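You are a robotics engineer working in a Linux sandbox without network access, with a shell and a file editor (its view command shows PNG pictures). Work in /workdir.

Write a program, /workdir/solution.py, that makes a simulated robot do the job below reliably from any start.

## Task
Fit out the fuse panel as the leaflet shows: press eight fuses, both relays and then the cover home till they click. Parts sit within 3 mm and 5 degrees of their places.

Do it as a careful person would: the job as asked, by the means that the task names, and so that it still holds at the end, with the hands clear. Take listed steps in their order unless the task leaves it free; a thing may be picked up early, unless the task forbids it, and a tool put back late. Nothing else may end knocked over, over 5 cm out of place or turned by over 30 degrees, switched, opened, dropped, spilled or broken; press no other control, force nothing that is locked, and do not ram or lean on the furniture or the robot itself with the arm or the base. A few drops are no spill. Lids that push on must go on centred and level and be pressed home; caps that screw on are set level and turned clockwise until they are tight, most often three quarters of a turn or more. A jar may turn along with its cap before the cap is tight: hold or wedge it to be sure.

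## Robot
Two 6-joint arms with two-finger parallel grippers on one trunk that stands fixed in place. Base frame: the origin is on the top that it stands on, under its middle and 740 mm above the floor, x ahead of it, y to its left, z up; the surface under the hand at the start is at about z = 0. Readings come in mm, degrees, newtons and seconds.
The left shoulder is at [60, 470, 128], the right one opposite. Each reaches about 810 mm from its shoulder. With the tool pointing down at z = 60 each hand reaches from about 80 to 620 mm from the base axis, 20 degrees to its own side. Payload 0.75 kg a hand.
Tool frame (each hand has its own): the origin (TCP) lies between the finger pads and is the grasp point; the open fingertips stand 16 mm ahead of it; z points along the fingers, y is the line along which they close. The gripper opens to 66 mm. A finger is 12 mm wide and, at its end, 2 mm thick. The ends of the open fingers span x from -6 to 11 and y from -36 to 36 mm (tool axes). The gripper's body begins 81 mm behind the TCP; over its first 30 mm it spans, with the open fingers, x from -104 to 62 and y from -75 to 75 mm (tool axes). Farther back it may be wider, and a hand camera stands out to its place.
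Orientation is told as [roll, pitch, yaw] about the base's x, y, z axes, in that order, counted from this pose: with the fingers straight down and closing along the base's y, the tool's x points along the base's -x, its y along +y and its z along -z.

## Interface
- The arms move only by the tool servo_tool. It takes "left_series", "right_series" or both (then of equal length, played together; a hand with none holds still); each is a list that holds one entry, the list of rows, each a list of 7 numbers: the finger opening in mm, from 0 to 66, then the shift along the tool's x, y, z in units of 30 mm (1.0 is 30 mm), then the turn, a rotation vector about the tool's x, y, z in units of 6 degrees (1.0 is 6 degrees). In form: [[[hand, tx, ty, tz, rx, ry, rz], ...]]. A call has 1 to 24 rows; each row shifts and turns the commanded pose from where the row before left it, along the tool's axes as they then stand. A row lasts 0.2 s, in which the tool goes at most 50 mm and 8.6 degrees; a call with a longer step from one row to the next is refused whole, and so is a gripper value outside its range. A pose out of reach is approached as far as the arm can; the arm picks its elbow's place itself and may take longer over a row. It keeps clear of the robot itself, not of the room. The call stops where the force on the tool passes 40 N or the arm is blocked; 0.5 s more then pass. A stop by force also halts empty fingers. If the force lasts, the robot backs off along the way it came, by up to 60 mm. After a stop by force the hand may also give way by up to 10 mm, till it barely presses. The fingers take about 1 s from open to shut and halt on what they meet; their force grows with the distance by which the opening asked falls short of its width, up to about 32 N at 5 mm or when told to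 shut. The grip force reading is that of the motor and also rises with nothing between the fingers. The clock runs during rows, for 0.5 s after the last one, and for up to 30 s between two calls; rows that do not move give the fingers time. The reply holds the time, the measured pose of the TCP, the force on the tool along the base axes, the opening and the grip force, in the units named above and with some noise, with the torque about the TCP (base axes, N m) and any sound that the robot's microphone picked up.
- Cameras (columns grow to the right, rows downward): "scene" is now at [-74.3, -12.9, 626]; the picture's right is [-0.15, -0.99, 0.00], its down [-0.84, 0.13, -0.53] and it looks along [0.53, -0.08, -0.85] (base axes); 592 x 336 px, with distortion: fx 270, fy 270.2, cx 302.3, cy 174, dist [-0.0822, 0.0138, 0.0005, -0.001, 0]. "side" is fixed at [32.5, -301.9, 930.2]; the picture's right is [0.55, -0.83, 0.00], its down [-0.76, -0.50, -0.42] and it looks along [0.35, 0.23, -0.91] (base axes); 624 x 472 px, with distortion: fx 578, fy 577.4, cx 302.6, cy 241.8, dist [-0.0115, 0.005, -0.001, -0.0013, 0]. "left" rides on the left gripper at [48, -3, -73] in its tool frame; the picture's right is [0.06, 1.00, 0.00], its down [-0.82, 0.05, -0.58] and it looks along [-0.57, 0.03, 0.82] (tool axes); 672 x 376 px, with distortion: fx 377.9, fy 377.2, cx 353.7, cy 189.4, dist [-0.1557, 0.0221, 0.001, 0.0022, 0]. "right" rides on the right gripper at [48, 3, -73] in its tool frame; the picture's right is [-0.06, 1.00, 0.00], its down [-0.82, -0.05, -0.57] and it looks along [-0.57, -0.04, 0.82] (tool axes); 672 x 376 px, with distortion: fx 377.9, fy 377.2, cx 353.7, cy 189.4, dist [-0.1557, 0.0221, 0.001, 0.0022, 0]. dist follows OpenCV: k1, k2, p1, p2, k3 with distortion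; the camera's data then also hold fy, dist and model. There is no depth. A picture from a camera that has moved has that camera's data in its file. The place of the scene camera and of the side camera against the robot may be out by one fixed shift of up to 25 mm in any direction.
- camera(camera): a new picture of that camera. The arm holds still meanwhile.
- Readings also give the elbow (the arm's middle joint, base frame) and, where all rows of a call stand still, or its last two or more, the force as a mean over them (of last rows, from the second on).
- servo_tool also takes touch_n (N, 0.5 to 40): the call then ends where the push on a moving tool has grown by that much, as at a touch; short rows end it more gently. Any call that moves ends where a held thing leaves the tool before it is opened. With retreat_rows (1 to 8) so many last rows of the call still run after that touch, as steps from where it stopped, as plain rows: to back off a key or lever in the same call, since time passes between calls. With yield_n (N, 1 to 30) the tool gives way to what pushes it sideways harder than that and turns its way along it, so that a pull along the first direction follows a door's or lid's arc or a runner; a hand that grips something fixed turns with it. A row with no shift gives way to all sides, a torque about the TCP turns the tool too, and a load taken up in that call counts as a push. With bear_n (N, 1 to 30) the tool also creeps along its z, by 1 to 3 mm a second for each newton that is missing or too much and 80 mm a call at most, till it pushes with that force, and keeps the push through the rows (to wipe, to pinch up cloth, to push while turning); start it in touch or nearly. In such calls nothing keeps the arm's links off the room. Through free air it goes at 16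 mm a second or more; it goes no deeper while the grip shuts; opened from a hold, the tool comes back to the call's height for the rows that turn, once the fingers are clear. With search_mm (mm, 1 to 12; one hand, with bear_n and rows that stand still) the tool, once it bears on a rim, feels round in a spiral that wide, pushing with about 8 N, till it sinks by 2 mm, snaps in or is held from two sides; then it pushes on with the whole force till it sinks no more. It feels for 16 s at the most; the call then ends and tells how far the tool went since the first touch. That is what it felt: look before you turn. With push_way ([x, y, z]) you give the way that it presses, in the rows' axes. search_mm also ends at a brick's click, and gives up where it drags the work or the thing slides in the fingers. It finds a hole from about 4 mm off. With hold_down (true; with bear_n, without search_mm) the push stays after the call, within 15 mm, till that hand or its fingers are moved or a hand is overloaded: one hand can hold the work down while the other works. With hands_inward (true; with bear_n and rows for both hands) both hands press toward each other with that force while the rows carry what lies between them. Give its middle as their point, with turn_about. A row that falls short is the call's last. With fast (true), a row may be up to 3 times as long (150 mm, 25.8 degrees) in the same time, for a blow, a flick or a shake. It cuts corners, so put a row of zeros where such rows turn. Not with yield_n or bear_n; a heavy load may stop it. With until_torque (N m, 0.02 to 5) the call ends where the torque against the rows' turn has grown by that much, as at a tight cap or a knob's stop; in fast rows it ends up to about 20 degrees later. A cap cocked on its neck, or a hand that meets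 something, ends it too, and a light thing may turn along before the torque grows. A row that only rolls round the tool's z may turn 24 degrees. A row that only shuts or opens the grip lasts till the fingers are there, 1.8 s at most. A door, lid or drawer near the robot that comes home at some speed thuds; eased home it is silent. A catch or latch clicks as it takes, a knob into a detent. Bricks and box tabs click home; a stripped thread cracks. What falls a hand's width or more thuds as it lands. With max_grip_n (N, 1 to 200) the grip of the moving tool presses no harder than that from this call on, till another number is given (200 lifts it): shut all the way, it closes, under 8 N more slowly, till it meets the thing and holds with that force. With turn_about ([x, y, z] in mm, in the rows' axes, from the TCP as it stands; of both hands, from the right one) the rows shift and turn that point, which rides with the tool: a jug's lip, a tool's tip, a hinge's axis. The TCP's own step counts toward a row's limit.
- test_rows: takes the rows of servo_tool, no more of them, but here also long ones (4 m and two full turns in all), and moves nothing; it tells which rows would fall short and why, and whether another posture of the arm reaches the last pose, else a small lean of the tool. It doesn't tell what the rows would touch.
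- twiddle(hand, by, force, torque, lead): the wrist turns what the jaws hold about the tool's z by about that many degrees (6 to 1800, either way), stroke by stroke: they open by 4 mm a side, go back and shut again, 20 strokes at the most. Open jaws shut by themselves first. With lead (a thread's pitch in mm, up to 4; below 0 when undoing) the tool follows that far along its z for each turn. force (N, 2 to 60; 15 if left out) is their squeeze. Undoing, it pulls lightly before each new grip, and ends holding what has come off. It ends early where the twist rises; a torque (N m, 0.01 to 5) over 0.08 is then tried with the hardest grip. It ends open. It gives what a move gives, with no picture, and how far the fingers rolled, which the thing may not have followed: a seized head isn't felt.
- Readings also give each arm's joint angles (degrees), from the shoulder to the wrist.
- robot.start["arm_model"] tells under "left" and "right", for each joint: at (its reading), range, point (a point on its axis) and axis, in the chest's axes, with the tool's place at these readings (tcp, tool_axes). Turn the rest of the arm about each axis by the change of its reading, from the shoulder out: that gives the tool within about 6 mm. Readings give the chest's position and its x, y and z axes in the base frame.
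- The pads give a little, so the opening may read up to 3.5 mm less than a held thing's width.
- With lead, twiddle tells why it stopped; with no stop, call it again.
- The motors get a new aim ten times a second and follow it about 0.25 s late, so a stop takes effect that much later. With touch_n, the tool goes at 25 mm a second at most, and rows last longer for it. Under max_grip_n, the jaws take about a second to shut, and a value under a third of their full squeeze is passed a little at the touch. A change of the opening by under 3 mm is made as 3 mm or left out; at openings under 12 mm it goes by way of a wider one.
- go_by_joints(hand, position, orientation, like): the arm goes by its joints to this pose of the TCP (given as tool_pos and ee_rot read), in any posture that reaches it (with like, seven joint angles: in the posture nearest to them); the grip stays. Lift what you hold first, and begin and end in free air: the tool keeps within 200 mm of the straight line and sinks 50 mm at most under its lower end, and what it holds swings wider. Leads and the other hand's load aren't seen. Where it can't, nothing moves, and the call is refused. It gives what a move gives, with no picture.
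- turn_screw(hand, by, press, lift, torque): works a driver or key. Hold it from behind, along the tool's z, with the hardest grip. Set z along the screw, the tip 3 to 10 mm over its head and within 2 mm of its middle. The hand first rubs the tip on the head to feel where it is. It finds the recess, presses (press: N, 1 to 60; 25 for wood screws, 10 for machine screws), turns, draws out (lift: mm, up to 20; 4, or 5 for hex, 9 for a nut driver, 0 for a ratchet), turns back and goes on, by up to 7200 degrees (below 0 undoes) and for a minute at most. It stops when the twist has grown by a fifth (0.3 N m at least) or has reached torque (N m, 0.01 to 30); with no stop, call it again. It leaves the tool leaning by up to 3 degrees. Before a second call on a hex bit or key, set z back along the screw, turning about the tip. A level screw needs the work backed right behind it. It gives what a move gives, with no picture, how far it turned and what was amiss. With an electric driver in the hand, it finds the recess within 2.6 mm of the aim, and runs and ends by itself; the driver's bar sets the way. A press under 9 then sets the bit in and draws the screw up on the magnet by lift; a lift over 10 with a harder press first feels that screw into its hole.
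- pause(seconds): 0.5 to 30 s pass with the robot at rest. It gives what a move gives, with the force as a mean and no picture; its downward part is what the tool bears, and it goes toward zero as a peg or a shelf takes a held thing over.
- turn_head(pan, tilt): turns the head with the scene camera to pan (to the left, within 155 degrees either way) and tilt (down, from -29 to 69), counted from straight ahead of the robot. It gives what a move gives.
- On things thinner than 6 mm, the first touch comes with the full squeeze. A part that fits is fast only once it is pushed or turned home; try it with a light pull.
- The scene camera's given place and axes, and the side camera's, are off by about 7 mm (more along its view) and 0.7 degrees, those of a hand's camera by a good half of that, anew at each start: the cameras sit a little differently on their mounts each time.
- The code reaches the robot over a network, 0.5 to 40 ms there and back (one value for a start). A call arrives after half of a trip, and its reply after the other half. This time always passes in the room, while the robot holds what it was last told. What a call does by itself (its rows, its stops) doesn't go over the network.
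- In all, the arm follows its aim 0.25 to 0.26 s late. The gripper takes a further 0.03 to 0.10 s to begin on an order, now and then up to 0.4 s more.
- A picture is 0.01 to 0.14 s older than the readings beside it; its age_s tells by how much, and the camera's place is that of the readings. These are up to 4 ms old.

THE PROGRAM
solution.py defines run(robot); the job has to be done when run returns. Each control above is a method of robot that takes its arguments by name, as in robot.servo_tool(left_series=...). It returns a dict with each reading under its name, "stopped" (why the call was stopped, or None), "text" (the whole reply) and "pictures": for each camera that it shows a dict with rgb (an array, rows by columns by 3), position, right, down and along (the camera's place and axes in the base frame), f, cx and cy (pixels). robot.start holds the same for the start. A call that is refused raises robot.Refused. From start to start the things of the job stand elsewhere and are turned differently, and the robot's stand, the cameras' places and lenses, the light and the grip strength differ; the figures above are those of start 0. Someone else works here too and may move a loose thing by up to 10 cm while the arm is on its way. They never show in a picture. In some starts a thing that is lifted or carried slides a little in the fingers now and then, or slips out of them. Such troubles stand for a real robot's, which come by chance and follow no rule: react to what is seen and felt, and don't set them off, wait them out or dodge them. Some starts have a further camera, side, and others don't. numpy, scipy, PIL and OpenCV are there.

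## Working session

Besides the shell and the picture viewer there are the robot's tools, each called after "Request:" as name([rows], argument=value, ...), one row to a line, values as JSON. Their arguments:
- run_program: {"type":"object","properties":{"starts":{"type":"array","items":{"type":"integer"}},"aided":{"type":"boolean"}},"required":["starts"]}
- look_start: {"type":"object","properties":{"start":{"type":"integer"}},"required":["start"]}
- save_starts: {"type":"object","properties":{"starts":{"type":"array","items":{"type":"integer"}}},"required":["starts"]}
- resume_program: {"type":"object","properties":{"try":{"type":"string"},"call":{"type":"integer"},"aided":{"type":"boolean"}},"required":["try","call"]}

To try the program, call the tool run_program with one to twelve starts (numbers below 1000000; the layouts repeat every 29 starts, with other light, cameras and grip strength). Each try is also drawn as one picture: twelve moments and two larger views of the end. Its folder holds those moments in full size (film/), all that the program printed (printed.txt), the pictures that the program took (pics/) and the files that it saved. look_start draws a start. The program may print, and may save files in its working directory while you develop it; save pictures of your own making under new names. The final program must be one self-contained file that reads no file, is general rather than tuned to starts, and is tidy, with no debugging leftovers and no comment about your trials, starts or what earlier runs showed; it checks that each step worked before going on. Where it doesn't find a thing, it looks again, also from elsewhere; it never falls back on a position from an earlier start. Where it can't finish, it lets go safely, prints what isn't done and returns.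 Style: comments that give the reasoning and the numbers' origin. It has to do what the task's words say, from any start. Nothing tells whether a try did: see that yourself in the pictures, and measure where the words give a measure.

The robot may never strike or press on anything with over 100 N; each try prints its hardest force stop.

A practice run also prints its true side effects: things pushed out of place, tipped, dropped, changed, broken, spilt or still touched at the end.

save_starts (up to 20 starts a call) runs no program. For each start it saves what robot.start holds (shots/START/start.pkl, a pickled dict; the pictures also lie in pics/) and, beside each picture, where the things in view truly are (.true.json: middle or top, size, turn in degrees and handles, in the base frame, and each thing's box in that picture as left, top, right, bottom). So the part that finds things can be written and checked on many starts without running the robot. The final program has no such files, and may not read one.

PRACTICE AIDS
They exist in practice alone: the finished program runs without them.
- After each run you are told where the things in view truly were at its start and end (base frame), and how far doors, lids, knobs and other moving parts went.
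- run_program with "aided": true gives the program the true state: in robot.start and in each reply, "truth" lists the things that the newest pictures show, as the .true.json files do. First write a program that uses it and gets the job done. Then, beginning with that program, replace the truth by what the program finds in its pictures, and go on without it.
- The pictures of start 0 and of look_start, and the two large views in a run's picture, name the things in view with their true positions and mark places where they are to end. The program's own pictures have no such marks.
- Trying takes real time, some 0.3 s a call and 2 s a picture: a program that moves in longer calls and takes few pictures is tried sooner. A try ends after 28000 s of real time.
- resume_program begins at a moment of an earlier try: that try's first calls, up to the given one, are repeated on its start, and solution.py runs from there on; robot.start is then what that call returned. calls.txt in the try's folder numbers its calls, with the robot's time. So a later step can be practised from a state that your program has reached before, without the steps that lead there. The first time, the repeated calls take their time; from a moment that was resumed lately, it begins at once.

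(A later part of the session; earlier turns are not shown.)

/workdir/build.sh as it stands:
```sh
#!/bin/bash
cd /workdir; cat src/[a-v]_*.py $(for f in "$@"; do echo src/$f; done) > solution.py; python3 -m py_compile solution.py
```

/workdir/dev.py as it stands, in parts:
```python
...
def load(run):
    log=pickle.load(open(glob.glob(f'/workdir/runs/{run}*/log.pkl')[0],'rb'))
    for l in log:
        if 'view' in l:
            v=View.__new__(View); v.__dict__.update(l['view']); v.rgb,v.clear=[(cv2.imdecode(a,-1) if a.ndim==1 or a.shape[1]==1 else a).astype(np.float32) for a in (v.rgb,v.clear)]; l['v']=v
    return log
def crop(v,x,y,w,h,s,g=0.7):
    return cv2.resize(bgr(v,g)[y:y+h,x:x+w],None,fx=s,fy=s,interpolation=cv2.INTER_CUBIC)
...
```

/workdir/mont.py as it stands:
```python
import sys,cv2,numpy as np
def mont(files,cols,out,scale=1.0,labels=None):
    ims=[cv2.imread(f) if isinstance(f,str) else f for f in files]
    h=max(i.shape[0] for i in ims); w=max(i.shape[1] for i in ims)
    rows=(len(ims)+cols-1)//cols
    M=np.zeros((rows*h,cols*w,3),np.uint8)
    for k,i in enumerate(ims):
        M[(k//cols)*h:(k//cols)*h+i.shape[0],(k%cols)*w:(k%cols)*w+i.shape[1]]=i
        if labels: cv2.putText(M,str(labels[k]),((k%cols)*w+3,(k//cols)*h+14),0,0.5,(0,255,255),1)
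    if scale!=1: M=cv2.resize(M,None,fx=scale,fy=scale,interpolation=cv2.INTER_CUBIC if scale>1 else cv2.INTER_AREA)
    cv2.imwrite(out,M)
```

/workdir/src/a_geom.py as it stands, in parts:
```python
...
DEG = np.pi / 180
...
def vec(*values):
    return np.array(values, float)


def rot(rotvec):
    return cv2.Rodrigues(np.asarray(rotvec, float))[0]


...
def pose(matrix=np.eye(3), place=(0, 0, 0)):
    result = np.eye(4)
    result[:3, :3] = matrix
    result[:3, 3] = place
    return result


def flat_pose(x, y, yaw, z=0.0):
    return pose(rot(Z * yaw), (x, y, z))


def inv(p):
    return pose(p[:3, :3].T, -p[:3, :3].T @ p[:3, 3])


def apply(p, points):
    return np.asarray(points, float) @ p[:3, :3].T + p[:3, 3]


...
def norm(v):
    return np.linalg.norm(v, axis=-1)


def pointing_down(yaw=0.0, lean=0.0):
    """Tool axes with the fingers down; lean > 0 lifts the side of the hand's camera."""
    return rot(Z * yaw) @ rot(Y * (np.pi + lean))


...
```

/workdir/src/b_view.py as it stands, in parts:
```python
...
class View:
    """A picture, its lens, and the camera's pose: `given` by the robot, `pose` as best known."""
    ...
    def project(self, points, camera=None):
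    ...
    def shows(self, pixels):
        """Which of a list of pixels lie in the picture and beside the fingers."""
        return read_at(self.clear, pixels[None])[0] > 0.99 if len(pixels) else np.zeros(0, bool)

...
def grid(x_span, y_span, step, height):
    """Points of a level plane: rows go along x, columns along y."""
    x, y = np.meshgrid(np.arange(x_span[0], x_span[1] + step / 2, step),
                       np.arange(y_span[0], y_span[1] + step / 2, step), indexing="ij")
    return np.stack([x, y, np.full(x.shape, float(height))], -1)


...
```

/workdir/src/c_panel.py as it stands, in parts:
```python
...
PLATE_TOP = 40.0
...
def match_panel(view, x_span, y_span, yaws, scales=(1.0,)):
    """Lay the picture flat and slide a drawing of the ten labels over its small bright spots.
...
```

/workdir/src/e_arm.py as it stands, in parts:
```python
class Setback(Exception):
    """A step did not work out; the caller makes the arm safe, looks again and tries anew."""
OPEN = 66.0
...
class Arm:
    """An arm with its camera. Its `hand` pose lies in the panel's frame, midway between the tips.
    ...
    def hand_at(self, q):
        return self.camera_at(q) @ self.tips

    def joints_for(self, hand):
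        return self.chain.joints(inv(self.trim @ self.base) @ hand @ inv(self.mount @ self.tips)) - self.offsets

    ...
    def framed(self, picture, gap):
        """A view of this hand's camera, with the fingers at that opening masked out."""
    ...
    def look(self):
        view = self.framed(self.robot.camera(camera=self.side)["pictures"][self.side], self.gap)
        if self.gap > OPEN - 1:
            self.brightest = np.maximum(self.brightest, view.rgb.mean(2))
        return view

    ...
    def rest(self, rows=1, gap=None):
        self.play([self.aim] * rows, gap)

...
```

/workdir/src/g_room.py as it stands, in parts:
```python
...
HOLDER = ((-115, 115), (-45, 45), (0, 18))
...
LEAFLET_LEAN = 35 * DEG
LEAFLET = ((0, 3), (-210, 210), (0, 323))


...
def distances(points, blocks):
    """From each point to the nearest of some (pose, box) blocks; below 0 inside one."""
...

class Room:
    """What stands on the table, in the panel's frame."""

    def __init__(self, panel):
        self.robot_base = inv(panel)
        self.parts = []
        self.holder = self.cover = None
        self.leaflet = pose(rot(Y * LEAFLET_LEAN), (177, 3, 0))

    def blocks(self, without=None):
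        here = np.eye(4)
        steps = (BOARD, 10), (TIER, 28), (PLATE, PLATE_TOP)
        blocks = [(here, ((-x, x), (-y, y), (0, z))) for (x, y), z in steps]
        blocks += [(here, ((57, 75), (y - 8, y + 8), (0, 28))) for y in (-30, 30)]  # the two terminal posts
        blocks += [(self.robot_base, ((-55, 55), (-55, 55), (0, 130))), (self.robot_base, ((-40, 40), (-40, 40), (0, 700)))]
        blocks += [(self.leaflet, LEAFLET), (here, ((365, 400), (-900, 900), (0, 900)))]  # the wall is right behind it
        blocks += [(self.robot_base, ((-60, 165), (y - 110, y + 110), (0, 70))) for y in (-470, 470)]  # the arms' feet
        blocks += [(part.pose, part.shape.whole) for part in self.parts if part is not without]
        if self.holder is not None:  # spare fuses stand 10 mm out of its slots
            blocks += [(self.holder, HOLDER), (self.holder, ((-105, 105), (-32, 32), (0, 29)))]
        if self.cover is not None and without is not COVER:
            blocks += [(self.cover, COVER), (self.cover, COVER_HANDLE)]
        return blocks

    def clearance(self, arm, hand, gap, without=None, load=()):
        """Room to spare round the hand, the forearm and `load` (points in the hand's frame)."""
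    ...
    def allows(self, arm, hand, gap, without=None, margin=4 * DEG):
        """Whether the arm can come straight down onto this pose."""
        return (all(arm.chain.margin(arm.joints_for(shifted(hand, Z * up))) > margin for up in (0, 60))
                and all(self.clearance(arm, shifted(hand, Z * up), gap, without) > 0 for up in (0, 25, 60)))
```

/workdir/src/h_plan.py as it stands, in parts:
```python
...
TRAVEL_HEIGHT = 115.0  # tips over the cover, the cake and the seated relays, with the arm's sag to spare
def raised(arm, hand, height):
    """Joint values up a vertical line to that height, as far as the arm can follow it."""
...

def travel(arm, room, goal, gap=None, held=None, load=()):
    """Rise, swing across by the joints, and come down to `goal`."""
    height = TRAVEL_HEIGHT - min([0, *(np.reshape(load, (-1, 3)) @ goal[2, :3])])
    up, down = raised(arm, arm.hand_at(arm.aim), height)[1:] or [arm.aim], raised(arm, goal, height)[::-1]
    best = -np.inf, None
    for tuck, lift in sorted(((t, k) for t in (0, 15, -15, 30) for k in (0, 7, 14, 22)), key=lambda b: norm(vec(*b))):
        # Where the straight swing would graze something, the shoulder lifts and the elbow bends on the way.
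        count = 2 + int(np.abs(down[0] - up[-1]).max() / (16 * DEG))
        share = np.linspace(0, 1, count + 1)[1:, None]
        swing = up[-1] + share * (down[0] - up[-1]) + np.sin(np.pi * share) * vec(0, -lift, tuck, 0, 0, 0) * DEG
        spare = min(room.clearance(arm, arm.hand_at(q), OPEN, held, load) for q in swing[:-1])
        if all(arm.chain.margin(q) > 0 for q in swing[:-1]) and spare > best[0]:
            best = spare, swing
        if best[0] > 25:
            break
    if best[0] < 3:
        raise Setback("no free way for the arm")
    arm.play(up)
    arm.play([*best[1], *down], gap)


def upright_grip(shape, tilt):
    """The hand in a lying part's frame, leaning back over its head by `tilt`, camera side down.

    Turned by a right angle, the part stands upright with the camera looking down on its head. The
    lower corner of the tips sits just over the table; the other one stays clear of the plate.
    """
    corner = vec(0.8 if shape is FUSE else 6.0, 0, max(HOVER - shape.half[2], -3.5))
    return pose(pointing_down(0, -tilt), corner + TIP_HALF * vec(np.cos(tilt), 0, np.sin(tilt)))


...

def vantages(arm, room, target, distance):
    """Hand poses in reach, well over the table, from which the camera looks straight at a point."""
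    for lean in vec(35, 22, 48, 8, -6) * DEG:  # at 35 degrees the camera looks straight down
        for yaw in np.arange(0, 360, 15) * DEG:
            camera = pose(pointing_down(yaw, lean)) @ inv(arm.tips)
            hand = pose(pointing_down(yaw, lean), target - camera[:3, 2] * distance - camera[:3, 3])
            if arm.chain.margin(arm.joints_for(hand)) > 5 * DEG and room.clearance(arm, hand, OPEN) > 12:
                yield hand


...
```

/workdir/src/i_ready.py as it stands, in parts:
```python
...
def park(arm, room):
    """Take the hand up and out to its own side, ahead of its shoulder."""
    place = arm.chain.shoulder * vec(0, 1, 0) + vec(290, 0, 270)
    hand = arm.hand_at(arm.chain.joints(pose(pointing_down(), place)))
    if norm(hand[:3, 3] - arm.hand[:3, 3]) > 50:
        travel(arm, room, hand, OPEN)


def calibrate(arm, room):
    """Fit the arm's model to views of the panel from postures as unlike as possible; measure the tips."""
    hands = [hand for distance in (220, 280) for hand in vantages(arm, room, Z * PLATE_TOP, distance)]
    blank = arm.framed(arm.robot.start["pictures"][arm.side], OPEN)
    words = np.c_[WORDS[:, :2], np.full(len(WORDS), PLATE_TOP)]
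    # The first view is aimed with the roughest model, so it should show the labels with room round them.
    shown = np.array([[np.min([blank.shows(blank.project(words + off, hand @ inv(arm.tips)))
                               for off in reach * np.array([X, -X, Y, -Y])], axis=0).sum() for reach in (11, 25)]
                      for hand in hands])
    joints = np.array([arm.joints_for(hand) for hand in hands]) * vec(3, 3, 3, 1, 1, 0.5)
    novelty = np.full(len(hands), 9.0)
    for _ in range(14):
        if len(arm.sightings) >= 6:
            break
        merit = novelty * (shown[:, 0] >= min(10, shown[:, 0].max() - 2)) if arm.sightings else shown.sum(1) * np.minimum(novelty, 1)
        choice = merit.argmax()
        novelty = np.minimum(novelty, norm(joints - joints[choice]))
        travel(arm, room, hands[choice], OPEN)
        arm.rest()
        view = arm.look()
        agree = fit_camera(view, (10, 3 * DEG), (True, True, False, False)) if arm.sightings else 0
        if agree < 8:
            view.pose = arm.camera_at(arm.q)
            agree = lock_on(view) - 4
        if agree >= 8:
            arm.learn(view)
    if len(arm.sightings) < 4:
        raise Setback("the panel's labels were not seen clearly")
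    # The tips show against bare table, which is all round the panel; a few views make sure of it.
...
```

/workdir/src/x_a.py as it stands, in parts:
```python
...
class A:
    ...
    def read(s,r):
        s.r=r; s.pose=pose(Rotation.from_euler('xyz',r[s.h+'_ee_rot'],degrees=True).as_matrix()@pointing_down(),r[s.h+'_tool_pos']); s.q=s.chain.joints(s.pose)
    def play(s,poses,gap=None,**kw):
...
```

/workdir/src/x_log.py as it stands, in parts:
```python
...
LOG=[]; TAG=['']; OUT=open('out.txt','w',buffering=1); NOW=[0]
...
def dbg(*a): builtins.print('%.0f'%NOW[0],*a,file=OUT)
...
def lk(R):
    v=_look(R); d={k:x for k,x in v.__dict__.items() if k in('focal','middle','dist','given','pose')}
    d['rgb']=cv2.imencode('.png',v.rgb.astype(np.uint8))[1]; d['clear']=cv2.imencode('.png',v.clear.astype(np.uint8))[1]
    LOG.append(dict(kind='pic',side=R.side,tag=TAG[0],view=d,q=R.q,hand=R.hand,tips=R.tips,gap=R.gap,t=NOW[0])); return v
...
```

View /workdir/v/a.png

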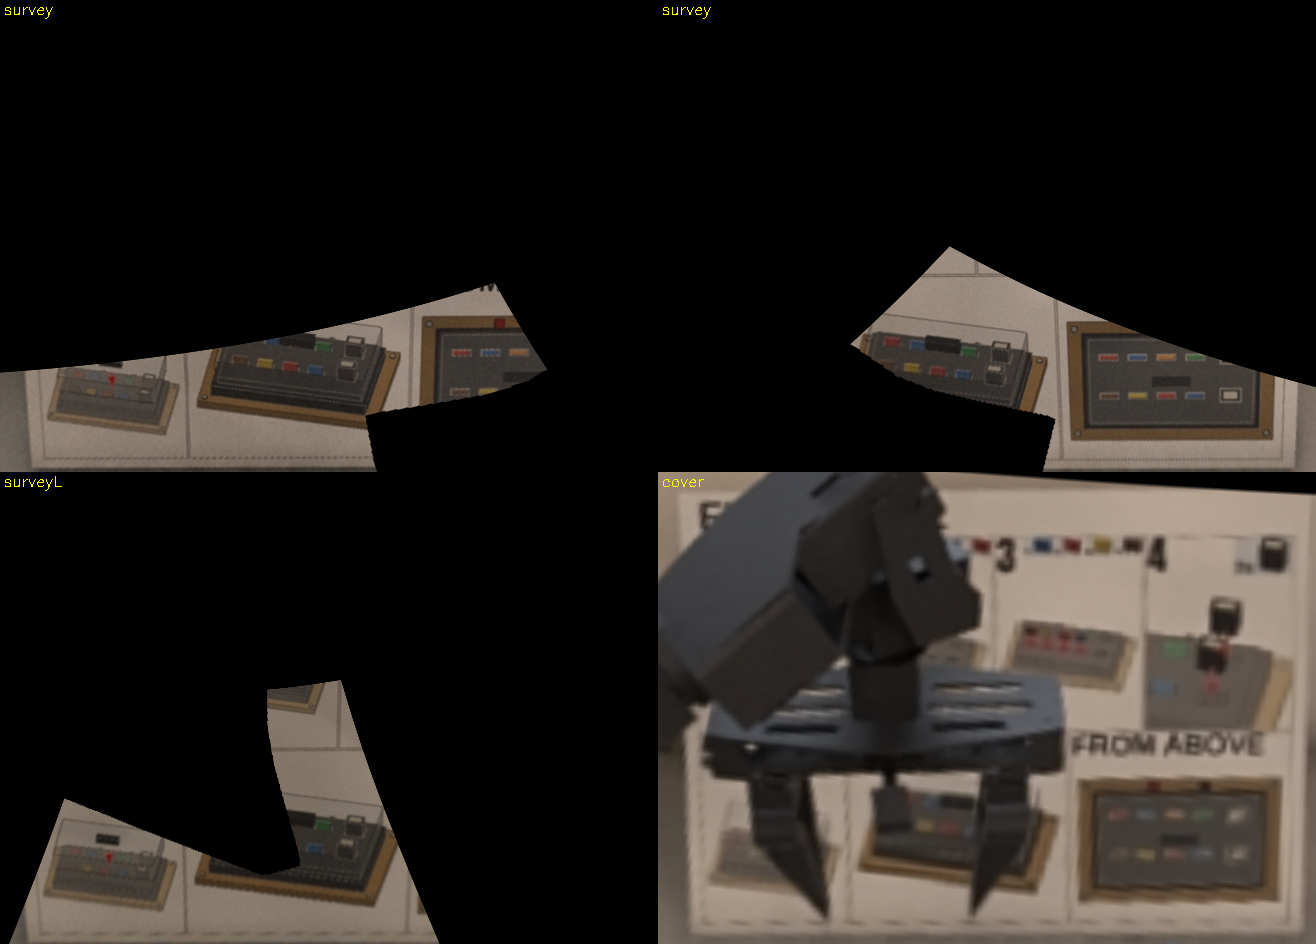

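```bash
cd /workdir; df -h . | tail -1; cp -r src bak/src_012; rm src/x_a.py; python3 - <<'E'
import re
p='src/g_room.py'; s=open(p).read()
s=s.replace('''LEAFLET = ((0, 3), (-210, 210), (0, 323))
''','''LEAFLET = ((0, 160), (-210, 210), (0, 323))  # its face, and all that lies behind it
''')
s=s.replace('''class Room:
''','''def hidden(eye, points, blocks):
    """Whether one of the blocks stands between the eye and each point."""
    frames, boxes = np.array([p for p, _ in blocks]), np.array([box for _, box in blocks])
    start = (eye - frames[:, None, :3, 3]) @ frames[:, :3, :3]
    way = (points - eye) @ frames[:, :3, :3] + 1e-9
    a, b = (boxes[:, None, :, 0] - start) / way, (boxes[:, None, :, 1] - start) / way
    return (np.maximum(np.minimum(a, b).max(-1), 0) < np.minimum(np.maximum(a, b).min(-1), 1)).any(0)


class Room:
''')
s=s.replace('''        blocks += [(part.pose, part.shape.whole) for''','''        # Other people's work stands on both sides: a food mill on the left, a cake on the right.
        blocks += [(here, ((-170, 365), (320, 900), (0, 135))), (here, ((-260, 60), (-700, -390), (0, 60)))]
        blocks += [(part.pose, part.shape.whole) for''')
s=s.replace('''for up in (0, 25, 60)))''','''for up in (0, 25, 60, 100)))''')
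open(p,'w').write(s)
p='src/h_plan.py'; s=open(p).read()
a=s.index('def travel('); b=s.index('def upright_grip')
s=s[:a]+'''def spaced(corners):
    """Joint values along straight ways between the corners, so close that no part of the arm jumps 40 mm."""
    levers = vec(650, 600, 450, 200, 230, 150)
    return np.vstack([np.linspace(a, b, 2 + int(norm((b - a) * levers) / 30))[1:] for a, b in zip(corners, corners[1:])])


def travel(arm, room, goal, gap=None, held=None, load=()):
    """Rise, swing across by the joints, and come down to `goal`."""
    height = TRAVEL_HEIGHT - min([0, *(np.reshape(load, (-1, 3)) @ goal[2, :3])])
    up, down = raised(arm, arm.hand_at(arm.aim), height), raised(arm, goal, height)[::-1]
    ends = np.array([up[-1], down[0]])
    for wanted in (22, 8):
        # Where the straight swing would graze something, the shoulder first lifts and the elbow draws in.
        for lift, tuck in ((0, 0), (7, 0), (14, 14), (15, 0), (25, 15), (35, 35), (25, -5), (48, 38)):
            vias = ends + vec(0, -lift, tuck, 0, 0, 0) * DEG
            if lift and min(map(arm.chain.margin, vias)) < DEG:
                continue
            path = spaced([ends[0], *vias, ends[1]])
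            # The ends may have to be near something; the room that is asked for grows with the way from them.
            from_end = 25 * np.minimum(np.arange(len(path)), np.arange(len(path))[::-1])
            if all(room.clearance(arm, arm.hand_at(q), OPEN, held, load) > min(wanted, 0.2 * way)
                   for q, way in zip(path, from_end) if way > 25):
                arm.play(up[1:])
                arm.play([ends[0], *(vias if lift else []), ends[1], *down], gap)
                return
    raise Setback("no free way for the arm")


'''+s[b:]
a=s.index('def vantages(')
s=s[:a]+'''def vantages(arm, room, target, distance, leans=(35, 22, 48, 8, -6), stride=15):
    """Hand poses in reach, well over the table, from which the camera looks straight at a point."""
    for lean in vec(*leans) * DEG:  # at 35 degrees the camera looks straight down
        for yaw in np.arange(0, 360, stride) * DEG:
            camera = pose(pointing_down(yaw, lean)) @ inv(arm.tips)
            hand = pose(pointing_down(yaw, lean), target - camera[:3, 2] * distance - camera[:3, 3])
            if arm.chain.margin(arm.joints_for(hand)) > 5 * DEG and room.clearance(arm, hand, OPEN) > 15:
                yield hand


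def look_from(arm, room, hand):
    travel(arm, room, hand, OPEN)
    arm.rest()
    return arm.look()


def watch(arm, room, target, distance, unlike=()):
    """Take a picture of a point, as steeply as may be and 30 degrees from each of the views `unlike`."""
    others = [(target - view.pose[:3, 3]) / norm(target - view.pose[:3, 3]) for view in unlike]
    options = []
    for reach in (distance, 1.4 * distance):
        for hand in vantages(arm, room, target, reach):
            camera = hand @ inv(arm.tips)
            apart = np.arccos(np.clip(max([0.87] + [camera[:3, 2] @ other for other in others]), -1, 1))
            ring = target + np.vstack([np.eye(3), -np.eye(3)[:2]]) * vec(10, 10, 3)
            options.append((4 * camera[2, 2] - 5 * apart + 0.3 * np.abs(arm.joints_for(hand) - arm.q).max() + 2 * reach / distance
                            + hidden(camera[:3, 3], ring, room.fixtures()).sum(), hand))
    return look_from(arm, room, min(options, key=lambda option: option[0])[1]) if options else None
'''
open(p,'w').write(s)
p='src/g_room.py'; s=open(p).read()
s=s.replace('''    def blocks(self, without=None):
        here''','''    def fixtures(self):
        """All but the parts and the cover, as (pose, box) blocks."""
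        here''')
s=s.replace('''        blocks += [(part.pose, part.shape.whole) for part in self.parts if part is not without]
        if self.holder is not None:  # spare fuses stand 10 mm out of its slots
            blocks += [(self.holder, HOLDER), (self.holder, ((-105, 105), (-32, 32), (0, 29)))]
''','''        if self.holder is not None:  # spare fuses stand 10 mm out of its slots
            blocks += [(self.holder, HOLDER), (self.holder, ((-105, 105), (-32, 32), (0, 29)))]
        return blocks

    def blocks(self, without=None):
        blocks = self.fixtures() + [(part.pose, part.shape.whole) for part in self.parts if part is not without]
''')
open(p,'w').write(s)
p='src/i_ready.py'; s=open(p).read()
s=s.replace('''        travel(arm, room, hands[choice], OPEN)
        arm.rest()
        view = arm.look()
''','''        view = look_from(arm, room, hands[choice])
''')
s=s.replace('''    hands = [hand for distance in (220, 280) for hand in vantages(arm, room, Z * PLATE_TOP, distance)]
''','''    hands = [hand for distance in (220, 280) for hand in vantages(arm, room, Z * PLATE_TOP, distance)]
''')
open(p,'w').write(s)
E
cat > src/j_survey.py <<'E'

# ---------------------------------------------------------------- looking over the table

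def sweep(arms, room, spots, distance):
    """Yield pictures, each of as many unseen spots as may be, till all in reach have been seen."""
    unseen = np.ones(len(spots), bool)
    targets = np.unique((spots / 90).round() * 90, axis=0)
    for arm in arms:
        blank = arm.framed(arm.robot.start["pictures"][arm.side], OPEN)
        margin = int(2 * 14 * blank.focal[0] / distance)  # so that a part on the spot shows whole
        blank.clear = cv2.erode(blank.clear, np.ones((margin, margin)), borderValue=0)
        hands, shown = [], []
        for target in targets:
            for hand in vantages(arm, room, target, distance, (35, 15), 30):
                camera = hand @ inv(arm.tips)
                sight = spots - camera[:3, 3]
                seen = unseen & blank.shows(blank.project(spots, camera)) & (sight[:, 2] < -0.7 * norm(sight))
                seen[seen] = ~hidden(camera[:3, 3], spots[seen], room.fixtures())
                hands.append(hand)
                shown.append(seen)
        joints = np.array([arm.joints_for(hand) for hand in hands])
        while hands:
            gains = (np.array(shown) & unseen).sum(1)
            if gains.max() < 3:
                break
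            if (gains.max() < 3 * unseen.sum() / 100):
                break
            park_others(arms, arm, room)
            choice = (gains / (2 + np.abs(joints - arm.q).max(1))).argmax()
            unseen &= ~shown[choice]
            yield look_from(arm, room, hands[choice])


def park_others(arms, arm, room):
    for other in arms:
        if other is not arm:
            park(other, room)
E
cat > src/x_exp.py <<'E'
def run_(robot):
    s,panel,_=match_panel(View(robot.start['pictures']['scene']),(150,550),(-350,350),np.arange(-30,31,3)*DEG)
    L,R=Arm(robot,'left',panel),Arm(robot,'right',panel); room=Room(panel); arms=[R,L]
    park(R,room); TAG[0]='cal'; calibrate(L,room); park(L,room); calibrate(R,room); TAG[0]='leaflet'
    c=apply(room.leaflet,(0,-130,63)); v=watch(R,room,c,300); v=watch(R,room,c,300,[v]); TAG[0]='survey'
    spots=grid((-280,320),(-380,280),20,4).reshape(-1,3); spots=spots[distances(spots,room.fixtures())>3]; t0=time.process_time()
    dbg('survey views',len(list(sweep(arms,room,spots,300))),time.process_time()-t0)
    truth={}
    for t in robot.start['truth']+[t for x in TR for t in x]: truth[t['name'],round(t['centre'][0]/6),round(t['centre'][1]/6)]=t
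    py=min((-10,-60,-110,-160),key=lambda c:abs(c-inv(R.base)[1,3]-3)); toW=inv(flat_pose(355,py-3.3,0)); dbg('panel',inv(R.base)[:3,3],py)
    LOG.append(dict(kind='truth',things=list(truth.values()),py=py))
    parts=[(t,apply(toW,t['centre'])) for t in truth.values() if t['name'].split()[0] in('green','orange','blue','red','yellow','brown','relay')]
    for t in truth.values():
        if t['name']=='fuse holder': room.holder=toW@flat_pose(*t['centre'][:2],(t['yaw']+90)*DEG)
        if 'cover' in t['name']: room.cover=toW@flat_pose(*t['centre'][:2],t['yaw']*DEG)
        if t['name']=='leaflet' and abs(t['centre'][1]-py)<200: room.leaflet=toW@flat_pose(*t['centre'][:2],(t['yaw']+90)*DEG)@pose(rot(Y*LEAFLET_LEAN),(-96.5,0,0))
    TAG[0]='cover'; views=[]
    for d in (280,200): views.append(watch(L,room,apply(room.cover,(0,0,50)),d,[v for v in views if v]))
    parts.sort(key=lambda p:-p[1][1])
    for k,(t,c) in enumerate(parts):
        TAG[0]='close%d'%k; views=[]; LOG.append(dict(kind='target',tag=TAG[0],thing=t,c=c))
        A=L if c[1]+py>60 else R; park_others(arms,A,room)
        for j in range(3 if t['tilt']!=90 else 2):
            v=watch(A,room,c,175,views)
            if v: views.append(v)
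        dbg(t['name'],c,[v.pose[:3,2] for v in views])
TR=[]
def lk2(R):
    cam=R.robot.camera
    class P:
        start=R.robot.start
        def camera(s,**k): r=cam(**k); TR.append(r.get('truth',[])); return r
    rb=R.robot; R.robot=P()
    try: return lk(R)
    finally: R.robot=rb
Arm.look=lk2
E
./build.sh x_log.py x_exp.py
```

```text
/dev/vda        252G  2.4G   79G   3% /
```

Request:
run_program(starts=[7,12,13,27], aided=true)

```text
start 7: the program crashed; ended at 0 s after 0 calls; force stops 0; side effects: none; picture: runs/013_start7/film.png
truly, at the start (base frame, mm): red blade fuse middle [463.0, -244.0, 3.0], turned -133.0 degrees; blue blade fuse middle [271.0, 8.0, 3.0], turned -105.0 degrees; orange blade fuse middle [650.0, -319.0, 3.0], turned -42.0 degrees; green blade fuse middle [190.0, -141.0, 3.0], turned 44.0 degrees; brown blade fuse middle [235.0, -91.0, 3.0], turned 59.0 degrees; yellow blade fuse middle [439.0, -438.0, 3.0], turned 97.0 degrees; red blade fuse middle [233.0, -165.0, 3.0], turned 60.0 degrees; blue blade fuse middle [289.0, -406.0, 3.0], turned -94.0 degrees; relay middle [441.0, 37.0, 8.0], turned 8.0 degrees; relay middle [379.0, -429.0, 8.0], turned -127.0 degrees; clear panel cover middle [304.0, 91.0, 28.0], turned -177.0 degrees; purple blade fuse middle [335.0, -289.0, 18.0], turned -90.0 degrees; white blade fuse middle [263.0, -331.0, 18.0], turned -90.0 degrees; fuse holder middle [355.0, -310.0, 9.0], turned -90.0 degrees; brass crank nut middle [410.0, 240.0, 16.0], turned -90.0 degrees; mill paddle middle [325.0, 275.0, 62.0], turned -90.0 degrees
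truly, at the end (base frame, mm): red blade fuse middle [463.0, -244.0, 3.0], turned -133.0 degrees; blue blade fuse middle [271.0, 8.0, 3.0], turned -105.0 degrees; orange blade fuse middle [650.0, -319.0, 3.0], turned -42.0 degrees; green blade fuse middle [190.0, -141.0, 3.0], turned 44.0 degrees; brown blade fuse middle [235.0, -91.0, 3.0], turned 59.0 degrees; yellow blade fuse middle [439.0, -438.0, 3.0], turned 97.0 degrees; red blade fuse middle [233.0, -165.0, 3.0], turned 60.0 degrees; blue blade fuse middle [289.0, -406.0, 3.0], turned -94.0 degrees; relay middle [441.0, 37.0, 8.0], turned 8.0 degrees; relay middle [379.0, -429.0, 8.0], turned -127.0 degrees; clear panel cover middle [304.0, 91.0, 28.0], turned -177.0 degrees; purple blade fuse middle [335.0, -289.0, 18.0], turned -90.0 degrees; white blade fuse middle [263.0, -331.0, 18.0], turned -90.0 degrees; fuse holder middle [355.0, -310.0, 9.0], turned -90.0 degrees; brass crank nut middle [410.0, 240.0, 16.0], turned -90.0 degrees; mill paddle middle [325.0, 275.0, 62.0], turned -90.0 degrees
Traceback (most recent call last):
KeyError: 'run'

start 12: the program crashed; ended at 0 s after 0 calls; force stops 0; side effects: none; picture: runs/013_start12/film.png
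truly, at the start (base frame, mm): red blade fuse middle [478.0, -106.0, 3.0], turned -23.0 degrees; blue blade fuse middle [604.0, -289.0, 3.0], turned 135.0 degrees; orange blade fuse middle [294.0, 68.0, 3.0], turned 178.0 degrees; green blade fuse middle [492.0, -234.0, 3.0], turned -47.0 degrees; brown blade fuse middle [184.0, -297.0, 3.0], turned 16.0 degrees; yellow blade fuse middle [393.0, 70.0, 9.0], turned 133.0 degrees; red blade fuse middle [218.0, -172.0, 3.0], turned 153.0 degrees; blue blade fuse middle [306.0, -202.0, 3.0], turned -179.0 degrees; relay middle [447.0, -172.0, 8.0], turned 33.0 degrees; relay middle [258.0, -101.0, 8.0], turned 121.0 degrees; clear panel cover middle [310.0, 177.0, 28.0], turned 177.0 degrees; purple blade fuse middle [335.0, -239.0, 18.0], turned -90.0 degrees; white blade fuse middle [263.0, -281.0, 18.0], turned -90.0 degrees; fuse holder middle [355.0, -260.0, 9.0], turned -90.0 degrees; leaflet middle [627.0, -33.0, 133.0], turned -92.0 degrees; brass crank nut middle [410.0, 290.0, 16.0], turned -90.0 degrees
truly, at the end (base frame, mm): red blade fuse middle [478.0, -106.0, 3.0], turned -23.0 degrees; blue blade fuse middle [604.0, -289.0, 3.0], turned 135.0 degrees; orange blade fuse middle [294.0, 68.0, 3.0], turned 178.0 degrees; green blade fuse middle [492.0, -234.0, 3.0], turned -47.0 degrees; brown blade fuse middle [184.0, -297.0, 3.0], turned 16.0 degrees; yellow blade fuse middle [393.0, 70.0, 9.0], turned 133.0 degrees; red blade fuse middle [218.0, -172.0, 3.0], turned 153.0 degrees; blue blade fuse middle [306.0, -202.0, 3.0], turned -179.0 degrees; relay middle [447.0, -172.0, 8.0], turned 33.0 degrees; relay middle [258.0, -101.0, 8.0], turned 121.0 degrees; clear panel cover middle [310.0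, 177.0, 28.0], turned 177.0 degrees; purple blade fuse middle [335.0, -239.0, 18.0], turned -90.0 degrees; white blade fuse middle [263.0, -281.0, 18.0], turned -90.0 degrees; fuse holder middle [355.0, -260.0, 9.0], turned -90.0 degrees; leaflet middle [627.0, -33.0, 133.0], turned -92.0 degrees; brass crank nut middle [410.0, 290.0, 16.0], turned -90.0 degrees
Traceback (most recent call last):
KeyError: 'run'

start 13: the program crashed; ended at 0 s after 0 calls; force stops 0; side effects: none; picture: runs/013_start13/film.png
truly, at the start (base frame, mm): red blade fuse middle [498.0, -354.0, 3.0], turned -118.0 degrees; blue blade fuse middle [249.0, -246.0, 3.0], turned -167.0 degrees; orange blade fuse middle [433.0, -275.0, 8.0], turned 89.0 degrees; green blade fuse middle [456.0, -437.0, 3.0], turned 2.0 degrees; brown blade fuse middle [358.0, 7.0, 3.0], turned -13.0 degrees; yellow blade fuse middle [465.0, -185.0, 3.0], turned -64.0 degrees; red blade fuse middle [500.0, -306.0, 3.0], turned 147.0 degrees; blue blade fuse middle [503.0, -201.0, 3.0], turned -8.0 degrees; relay middle [498.0, -261.0, 8.0], turned -160.0 degrees; relay middle [455.0, -122.0, 8.0], turned 74.0 degrees; clear panel cover middle [206.0, 35.0, 28.0], turned -146.0 degrees; mill paddle middle [325.0, 225.0, 62.0], turned -90.0 degrees; purple blade fuse middle [335.0, -339.0, 18.0], turned -90.0 degrees; white blade fuse middle [263.0, -381.0, 18.0], turned -90.0 degrees; brass crank nut middle [410.0, 190.0, 16.0], turned -90.0 degrees; fuse holder middle [355.0, -360.0, 9.0], turned -90.0 degrees
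truly, at the end (base frame, mm): red blade fuse middle [498.0, -354.0, 3.0], turned -118.0 degrees; blue blade fuse middle [249.0, -246.0, 3.0], turned -167.0 degrees; orange blade fuse middle [433.0, -275.0, 8.0], turned 89.0 degrees; green blade fuse middle [456.0, -437.0, 3.0], turned 2.0 degrees; brown blade fuse middle [358.0, 7.0, 3.0], turned -13.0 degrees; yellow blade fuse middle [465.0, -185.0, 3.0], turned -64.0 degrees; red blade fuse middle [500.0, -306.0, 3.0], turned 147.0 degrees; blue blade fuse middle [503.0, -201.0, 3.0], turned -8.0 degrees; relay middle [498.0, -261.0, 8.0], turned -160.0 degrees; relay middle [455.0, -122.0, 8.0], turned 74.0 degrees; clear panel cover middle [206.0, 35.0, 28.0], turned -146.0 degrees; mill paddle middle [325.0, 225.0, 62.0], turned -90.0 degrees; purple blade fuse middle [335.0, -339.0, 18.0], turned -90.0 degrees; white blade fuse middle [263.0, -381.0, 18.0], turned -90.0 degrees; brass crank nut middle [410.0, 190.0, 16.0], turned -90.0 degrees; fuse holder middle [355.0, -360.0, 9.0], turned -90.0 degrees
Traceback (most recent call last):
KeyError: 'run'

start 27: the program crashed; ended at 0 s after 0 calls; force stops 0; side effects: none; picture: runs/013_start27/film.png
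truly, at the start (base frame, mm): red blade fuse middle [133.0, -285.0, 3.0], turned 41.0 degrees; blue blade fuse middle [212.0, -203.0, 3.0], turned 121.0 degrees; orange blade fuse middle [496.0, -33.0, 3.0], turned -40.0 degrees; green blade fuse middle [409.0, -431.0, 3.0], turned 105.0 degrees; brown blade fuse middle [504.0, -313.0, 3.0], turned 163.0 degrees; yellow blade fuse middle [274.0, -228.0, 8.0], turned -51.0 degrees; red blade fuse middle [484.0, -143.0, 3.0], turned 105.0 degrees; blue blade fuse middle [468.0, -202.0, 3.0], turned -139.0 degrees; relay middle [394.0, 68.0, 8.0], turned 31.0 degrees; relay middle [522.0, -423.0, 8.0], turned 89.0 degrees; clear panel cover middle [253.0, 104.0, 28.0], turned -10.0 degrees; purple blade fuse middle [330.0, -315.0, 18.0], turned -107.0 degrees; fuse holder middle [343.0, -341.0, 9.0], turned -107.0 degrees; white blade fuse middle [249.0, -333.0, 18.0], turned -107.0 degrees; brass crank nut middle [410.0, 240.0, 16.0], turned -90.0 degrees; mill paddle middle [325.0, 275.0, 62.0], turned -90.0 degrees
truly, at the end (base frame, mm): red blade fuse middle [133.0, -285.0, 3.0], turned 41.0 degrees; blue blade fuse middle [212.0, -203.0, 3.0], turned 121.0 degrees; orange blade fuse middle [496.0, -33.0, 3.0], turned -40.0 degrees; green blade fuse middle [409.0, -431.0, 3.0], turned 105.0 degrees; brown blade fuse middle [504.0, -313.0, 3.0], turned 163.0 degrees; yellow blade fuse middle [274.0, -228.0, 8.0], turned -51.0 degrees; red blade fuse middle [484.0, -143.0, 3.0], turned 105.0 degrees; blue blade fuse middle [468.0, -202.0, 3.0], turned -139.0 degrees; relay middle [394.0, 68.0, 8.0], turned 31.0 degrees; relay middle [522.0, -423.0, 8.0], turned 89.0 degrees; clear panel cover middle [253.0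, 104.0, 28.0], turned -10.0 degrees; purple blade fuse middle [330.0, -315.0, 18.0], turned -107.0 degrees; fuse holder middle [343.0, -341.0, 9.0], turned -107.0 degrees; white blade fuse middle [249.0, -333.0, 18.0], turned -107.0 degrees; brass crank nut middle [410.0, 240.0, 16.0], turned -90.0 degrees; mill paddle middle [325.0, 275.0, 62.0], turned -90.0 degrees
Traceback (most recent call last):
KeyError: 'run'
```

```bash
cd /workdir; rm -rf runs/013_*; cat >> src/x_log.py <<'E'
def run(robot):
    try: run_(robot)
    finally: pickle.dump(LOG,open('log.pkl','wb'))
E
cat > lint.py <<'E'
import symtable,builtins,ast,sys,re
src=open('/workdir/solution.py').read(); top=symtable.symtable(src,'s','exec')
defined={s.get_name() for s in top.get_symbols() if s.is_assigned() or s.is_imported() or s.is_namespace()}|set(dir(builtins))
used=set()
def walk(t):
    for s in t.get_symbols():
        if s.is_referenced() and (s.is_global() or t is top):
            used.add(s.get_name())
            if s.get_name() not in defined: print('UNDEFINED',s.get_name(),'in',t.get_name())
    for c in t.get_children(): walk(c)
walk(top)
if 'run' not in defined: print('NO run')
tree=ast.parse(src)
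stored={n.attr for n in ast.walk(tree) if isinstance(n,ast.Attribute) and isinstance(n.ctx,ast.Store)}|{n.name for n in ast.walk(tree) if isinstance(n,ast.FunctionDef)}
for n in ast.walk(tree):
    if isinstance(n,ast.Attribute) and isinstance(n.value,ast.Name) and n.value.id in('arm','room','self','part','view','shape','job') and n.attr not in stored: print('ATTR?',n.value.id,n.attr,n.lineno)
if len(sys.argv)>1: print('unused',sorted(defined-used-set(dir(builtins))))
E
echo 'python3 lint.py' >> build.sh; ./build.sh x_log.py x_exp.py
```

```text
(no output)
```

Request:
run_program(starts=[7,12,13,27], aided=true)

```text
start 7: the program ran to its end; ended at 287 s after 198 calls; force stops 0; side effects: none; picture: runs/014_start7/film.png
truly, at the start (base frame, mm): red blade fuse middle [463.0, -244.0, 3.0], turned -133.0 degrees; blue blade fuse middle [271.0, 8.0, 3.0], turned -105.0 degrees; orange blade fuse middle [650.0, -319.0, 3.0], turned -42.0 degrees; green blade fuse middle [190.0, -141.0, 3.0], turned 44.0 degrees; brown blade fuse middle [235.0, -91.0, 3.0], turned 59.0 degrees; yellow blade fuse middle [439.0, -438.0, 3.0], turned 97.0 degrees; red blade fuse middle [233.0, -165.0, 3.0], turned 60.0 degrees; blue blade fuse middle [289.0, -406.0, 3.0], turned -94.0 degrees; relay middle [441.0, 37.0, 8.0], turned 8.0 degrees; relay middle [379.0, -429.0, 8.0], turned -127.0 degrees; clear panel cover middle [304.0, 91.0, 28.0], turned -177.0 degrees; purple blade fuse middle [335.0, -289.0, 18.0], turned -90.0 degrees; white blade fuse middle [263.0, -331.0, 18.0], turned -90.0 degrees; fuse holder middle [355.0, -310.0, 9.0], turned -90.0 degrees; brass crank nut middle [410.0, 240.0, 16.0], turned -90.0 degrees; mill paddle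 middle [325.0, 275.0, 62.0], turned -90.0 degrees
truly, at the end (base frame, mm): red blade fuse middle [463.0, -244.0, 3.0], turned -133.0 degrees; blue blade fuse middle [271.0, 8.0, 3.0], turned -105.0 degrees; orange blade fuse middle [650.0, -319.0, 3.0], turned -42.0 degrees; green blade fuse middle [190.0, -141.0, 3.0], turned 44.0 degrees; brown blade fuse middle [235.0, -91.0, 3.0], turned 59.0 degrees; yellow blade fuse middle [439.0, -438.0, 3.0], turned 97.0 degrees; red blade fuse middle [233.0, -165.0, 3.0], turned 60.0 degrees; blue blade fuse middle [289.0, -406.0, 3.0], turned -94.0 degrees; relay middle [441.0, 37.0, 8.0], turned 8.0 degrees; relay middle [379.0, -429.0, 8.0], turned -127.0 degrees; clear panel cover middle [304.0, 91.0, 28.0], turned -177.0 degrees; small pumpkin roll middle [265.0, -570.0, 37.0], turned -90.0 degrees; fuse holder middle [355.0, -310.0, 9.0], turned -90.0 degrees; sugared slate board middle [265.0, -570.0, 4.0], turned -90.0 degrees; purple blade fuse middle [335.0, -289.0, 18.0], turned -90.0 degrees; food mill bowl middle [377.0, 515.0, 66.0], turned -90.0 degrees

start 12: the program ran to its end; ended at 277 s after 190 calls; force stops 0; side effects: none; picture: runs/014_start12/film.png
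truly, at the start (base frame, mm): red blade fuse middle [478.0, -106.0, 3.0], turned -23.0 degrees; blue blade fuse middle [604.0, -289.0, 3.0], turned 135.0 degrees; orange blade fuse middle [294.0, 68.0, 3.0], turned 178.0 degrees; green blade fuse middle [492.0, -234.0, 3.0], turned -47.0 degrees; brown blade fuse middle [184.0, -297.0, 3.0], turned 16.0 degrees; yellow blade fuse middle [393.0, 70.0, 9.0], turned 133.0 degrees; red blade fuse middle [218.0, -172.0, 3.0], turned 153.0 degrees; blue blade fuse middle [306.0, -202.0, 3.0], turned -179.0 degrees; relay middle [447.0, -172.0, 8.0], turned 33.0 degrees; relay middle [258.0, -101.0, 8.0], turned 121.0 degrees; clear panel cover middle [310.0, 177.0, 28.0], turned 177.0 degrees; purple blade fuse middle [335.0, -239.0, 18.0], turned -90.0 degrees; white blade fuse middle [263.0, -281.0, 18.0], turned -90.0 degrees; fuse holder middle [355.0, -260.0, 9.0], turned -90.0 degrees; leaflet middle [627.0, -33.0, 133.0], turned -92.0 degrees; brass crank nut middle [410.0, 290.0, 16.0], turned -90.0 degrees
truly, at the end (base frame, mm): red blade fuse middle [478.0, -106.0, 3.0], turned -23.0 degrees; blue blade fuse middle [604.0, -289.0, 3.0], turned 135.0 degrees; orange blade fuse middle [294.0, 68.0, 3.0], turned 178.0 degrees; green blade fuse middle [492.0, -234.0, 3.0], turned -47.0 degrees; brown blade fuse middle [184.0, -297.0, 3.0], turned 16.0 degrees; yellow blade fuse middle [393.0, 70.0, 9.0], turned 133.0 degrees; red blade fuse middle [218.0, -172.0, 3.0], turned 153.0 degrees; blue blade fuse middle [306.0, -202.0, 3.0], turned -179.0 degrees; relay middle [447.0, -172.0, 8.0], turned 33.0 degrees; relay middle [258.0, -101.0, 8.0], turned 121.0 degrees; clear panel cover middle [310.0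, 177.0, 28.0], turned 177.0 degrees; white blade fuse middle [263.0, -281.0, 18.0], turned -90.0 degrees; purple blade fuse middle [335.0, -239.0, 18.0], turned -90.0 degrees; fuse holder middle [355.0, -260.0, 9.0], turned -90.0 degrees; small pumpkin roll middle [265.0, -520.0, 37.0], turned -90.0 degrees; sugared slate board middle [265.0, -520.0, 4.0], turned -90.0 degrees

start 13: the program ran to its end; ended at 303 s after 206 calls; force stops 0; side effects: none; picture: runs/014_start13/film.png
truly, at the start (base frame, mm): red blade fuse middle [498.0, -354.0, 3.0], turned -118.0 degrees; blue blade fuse middle [249.0, -246.0, 3.0], turned -167.0 degrees; orange blade fuse middle [433.0, -275.0, 8.0], turned 89.0 degrees; green blade fuse middle [456.0, -437.0, 3.0], turned 2.0 degrees; brown blade fuse middle [358.0, 7.0, 3.0], turned -13.0 degrees; yellow blade fuse middle [465.0, -185.0, 3.0], turned -64.0 degrees; red blade fuse middle [500.0, -306.0, 3.0], turned 147.0 degrees; blue blade fuse middle [503.0, -201.0, 3.0], turned -8.0 degrees; relay middle [498.0, -261.0, 8.0], turned -160.0 degrees; relay middle [455.0, -122.0, 8.0], turned 74.0 degrees; clear panel cover middle [206.0, 35.0, 28.0], turned -146.0 degrees; mill paddle middle [325.0, 225.0, 62.0], turned -90.0 degrees; purple blade fuse middle [335.0, -339.0, 18.0], turned -90.0 degrees; white blade fuse middle [263.0, -381.0, 18.0], turned -90.0 degrees; brass crank nut middle [410.0, 190.0, 16.0], turned -90.0 degrees; fuse holder middle [355.0, -360.0, 9.0], turned -90.0 degrees
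truly, at the end (base frame, mm): red blade fuse middle [498.0, -354.0, 3.0], turned -118.0 degrees; blue blade fuse middle [249.0, -246.0, 3.0], turned -167.0 degrees; orange blade fuse middle [433.0, -275.0, 8.0], turned 89.0 degrees; green blade fuse middle [456.0, -437.0, 3.0], turned 2.0 degrees; brown blade fuse middle [358.0, 7.0, 3.0], turned -13.0 degrees; yellow blade fuse middle [465.0, -185.0, 3.0], turned -64.0 degrees; red blade fuse middle [500.0, -306.0, 3.0], turned 147.0 degrees; blue blade fuse middle [503.0, -201.0, 3.0], turned -8.0 degrees; relay middle [498.0, -261.0, 8.0], turned -160.0 degrees; relay middle [455.0, -122.0, 8.0], turned 74.0 degrees; clear panel cover middle [206.0, 35.0, 28.0], turned -146.0 degrees; fuse holder middle [355.0, -360.0, 9.0], turned -90.0 degrees; purple blade fuse middle [335.0, -339.0, 18.0], turned -90.0 degrees; white blade fuse middle [263.0, -381.0, 18.0], turned -90.0 degrees; food mill bowl middle [377.0, 465.0, 66.0], turned -90.0 degrees; small pumpkin roll middle [265.0, -620.0, 37.0], turned -90.0 degrees

start 27: the program ran to its end; ended at 272 s after 194 calls; force stops 0; side effects: none; picture: runs/014_start27/film.png
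truly, at the start (base frame, mm): red blade fuse middle [133.0, -285.0, 3.0], turned 41.0 degrees; blue blade fuse middle [212.0, -203.0, 3.0], turned 121.0 degrees; orange blade fuse middle [496.0, -33.0, 3.0], turned -40.0 degrees; green blade fuse middle [409.0, -431.0, 3.0], turned 105.0 degrees; brown blade fuse middle [504.0, -313.0, 3.0], turned 163.0 degrees; yellow blade fuse middle [274.0, -228.0, 8.0], turned -51.0 degrees; red blade fuse middle [484.0, -143.0, 3.0], turned 105.0 degrees; blue blade fuse middle [468.0, -202.0, 3.0], turned -139.0 degrees; relay middle [394.0, 68.0, 8.0], turned 31.0 degrees; relay middle [522.0, -423.0, 8.0], turned 89.0 degrees; clear panel cover middle [253.0, 104.0, 28.0], turned -10.0 degrees; purple blade fuse middle [330.0, -315.0, 18.0], turned -107.0 degrees; fuse holder middle [343.0, -341.0, 9.0], turned -107.0 degrees; white blade fuse middle [249.0, -333.0, 18.0], turned -107.0 degrees; brass crank nut middle [410.0, 240.0, 16.0], turned -90.0 degrees; mill paddle middle [325.0, 275.0, 62.0], turned -90.0 degrees
truly, at the end (base frame, mm): red blade fuse middle [133.0, -285.0, 3.0], turned 41.0 degrees; blue blade fuse middle [212.0, -203.0, 3.0], turned 121.0 degrees; orange blade fuse middle [496.0, -33.0, 3.0], turned -40.0 degrees; green blade fuse middle [409.0, -431.0, 3.0], turned 105.0 degrees; brown blade fuse middle [504.0, -313.0, 3.0], turned 163.0 degrees; yellow blade fuse middle [274.0, -228.0, 8.0], turned -51.0 degrees; red blade fuse middle [484.0, -143.0, 3.0], turned 105.0 degrees; blue blade fuse middle [468.0, -202.0, 3.0], turned -139.0 degrees; relay middle [394.0, 68.0, 8.0], turned 31.0 degrees; relay middle [522.0, -423.0, 8.0], turned 89.0 degrees; clear panel cover middle [253.0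, 104.0, 28.0], turned -10.0 degrees; fuse holder middle [343.0, -341.0, 9.0], turned -107.0 degrees; purple blade fuse middle [330.0, -315.0, 18.0], turned -107.0 degrees; small pumpkin roll middle [265.0, -570.0, 37.0], turned -90.0 degrees; sugared slate board middle [265.0, -570.0, 4.0], turned -90.0 degrees; white blade fuse middle [249.0, -333.0, 18.0], turned -107.0 degrees
```

```bash
cd /workdir; grep -hE "tips|survey|STOP" runs/014_*/out.txt; cat > t2.py <<'E'
from dev import *
ims=[]
for r in ('014_start7','014_start12','014_start13','014_start27'):
    log=load(r)
    for t in [l for l in log if l['kind']=='target']:
        V=[l['v'] for l in log if l['kind']=='pic' and l['tag']==t['tag']]
        for v in V[:2]:
            x,y=(v.project(t['c'])-55).astype(int); ims.append(crop(v,x,y,110,110,1.2,0.8))
mont(ims,10,'v/a.png')
E
rm -f v/a.png; python3 t2.py
```

```text
55 tips True [ 3.12 -0.22 15.35] res [0.57 0.92 0.5  0.31 0.12 0.3 ] [-0.29 -0.19 -0.04  1.79  0.06 -1.94]
99 tips True [ 3.51  0.58 15.38] res [0.6  0.95 1.32 0.37 0.16 0.24] [-0.21 -0.1   0.59 -2.46  0.1   1.66]
165 survey views 12 1.5625318999999998
58 tips True [ 2.01 -0.4  13.51] res [0.46 0.72 0.51 0.27 0.36 0.38] [-0.22  0.01  0.17  0.86  0.22 -1.14]
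128 tips True [ 3.8  -0.39 15.43] res [0.44 1.01 0.21 0.46 0.32 0.47] [-0.25  0.31 -0.38  2.24 -0.07 -2.43]
196 survey views 14 1.69047811
41 tips True [ 3.17 -0.14 15.48] res [0.56 0.24 0.36 0.37 0.28 0.27] [ 0.05  0.23 -0.14  0.67 -0.91 -0.5 ]
93 tips True [ 4.15 -0.46 14.4 ] res [1.   0.77 0.52 0.3  0.31 0.26] [-0.62 -0.17  0.14  2.52 -0.16  0.77]
154 survey views 13 1.5841138389999996
48 tips True [ 3.28 -0.24 14.56] res [0.32 0.55 0.29 0.24 0.23 0.25] [ 0.34  0.23 -0.6  -2.7  -1.82  0.02]
104 tips True [ 4.03 -0.32 14.49] res [0.82 1.5  0.83 0.57 0.29 0.34] [-0.13 -0.27  0.31  1.48 -2.39 -2.93]
178 survey views 15 1.6328055799999999
```

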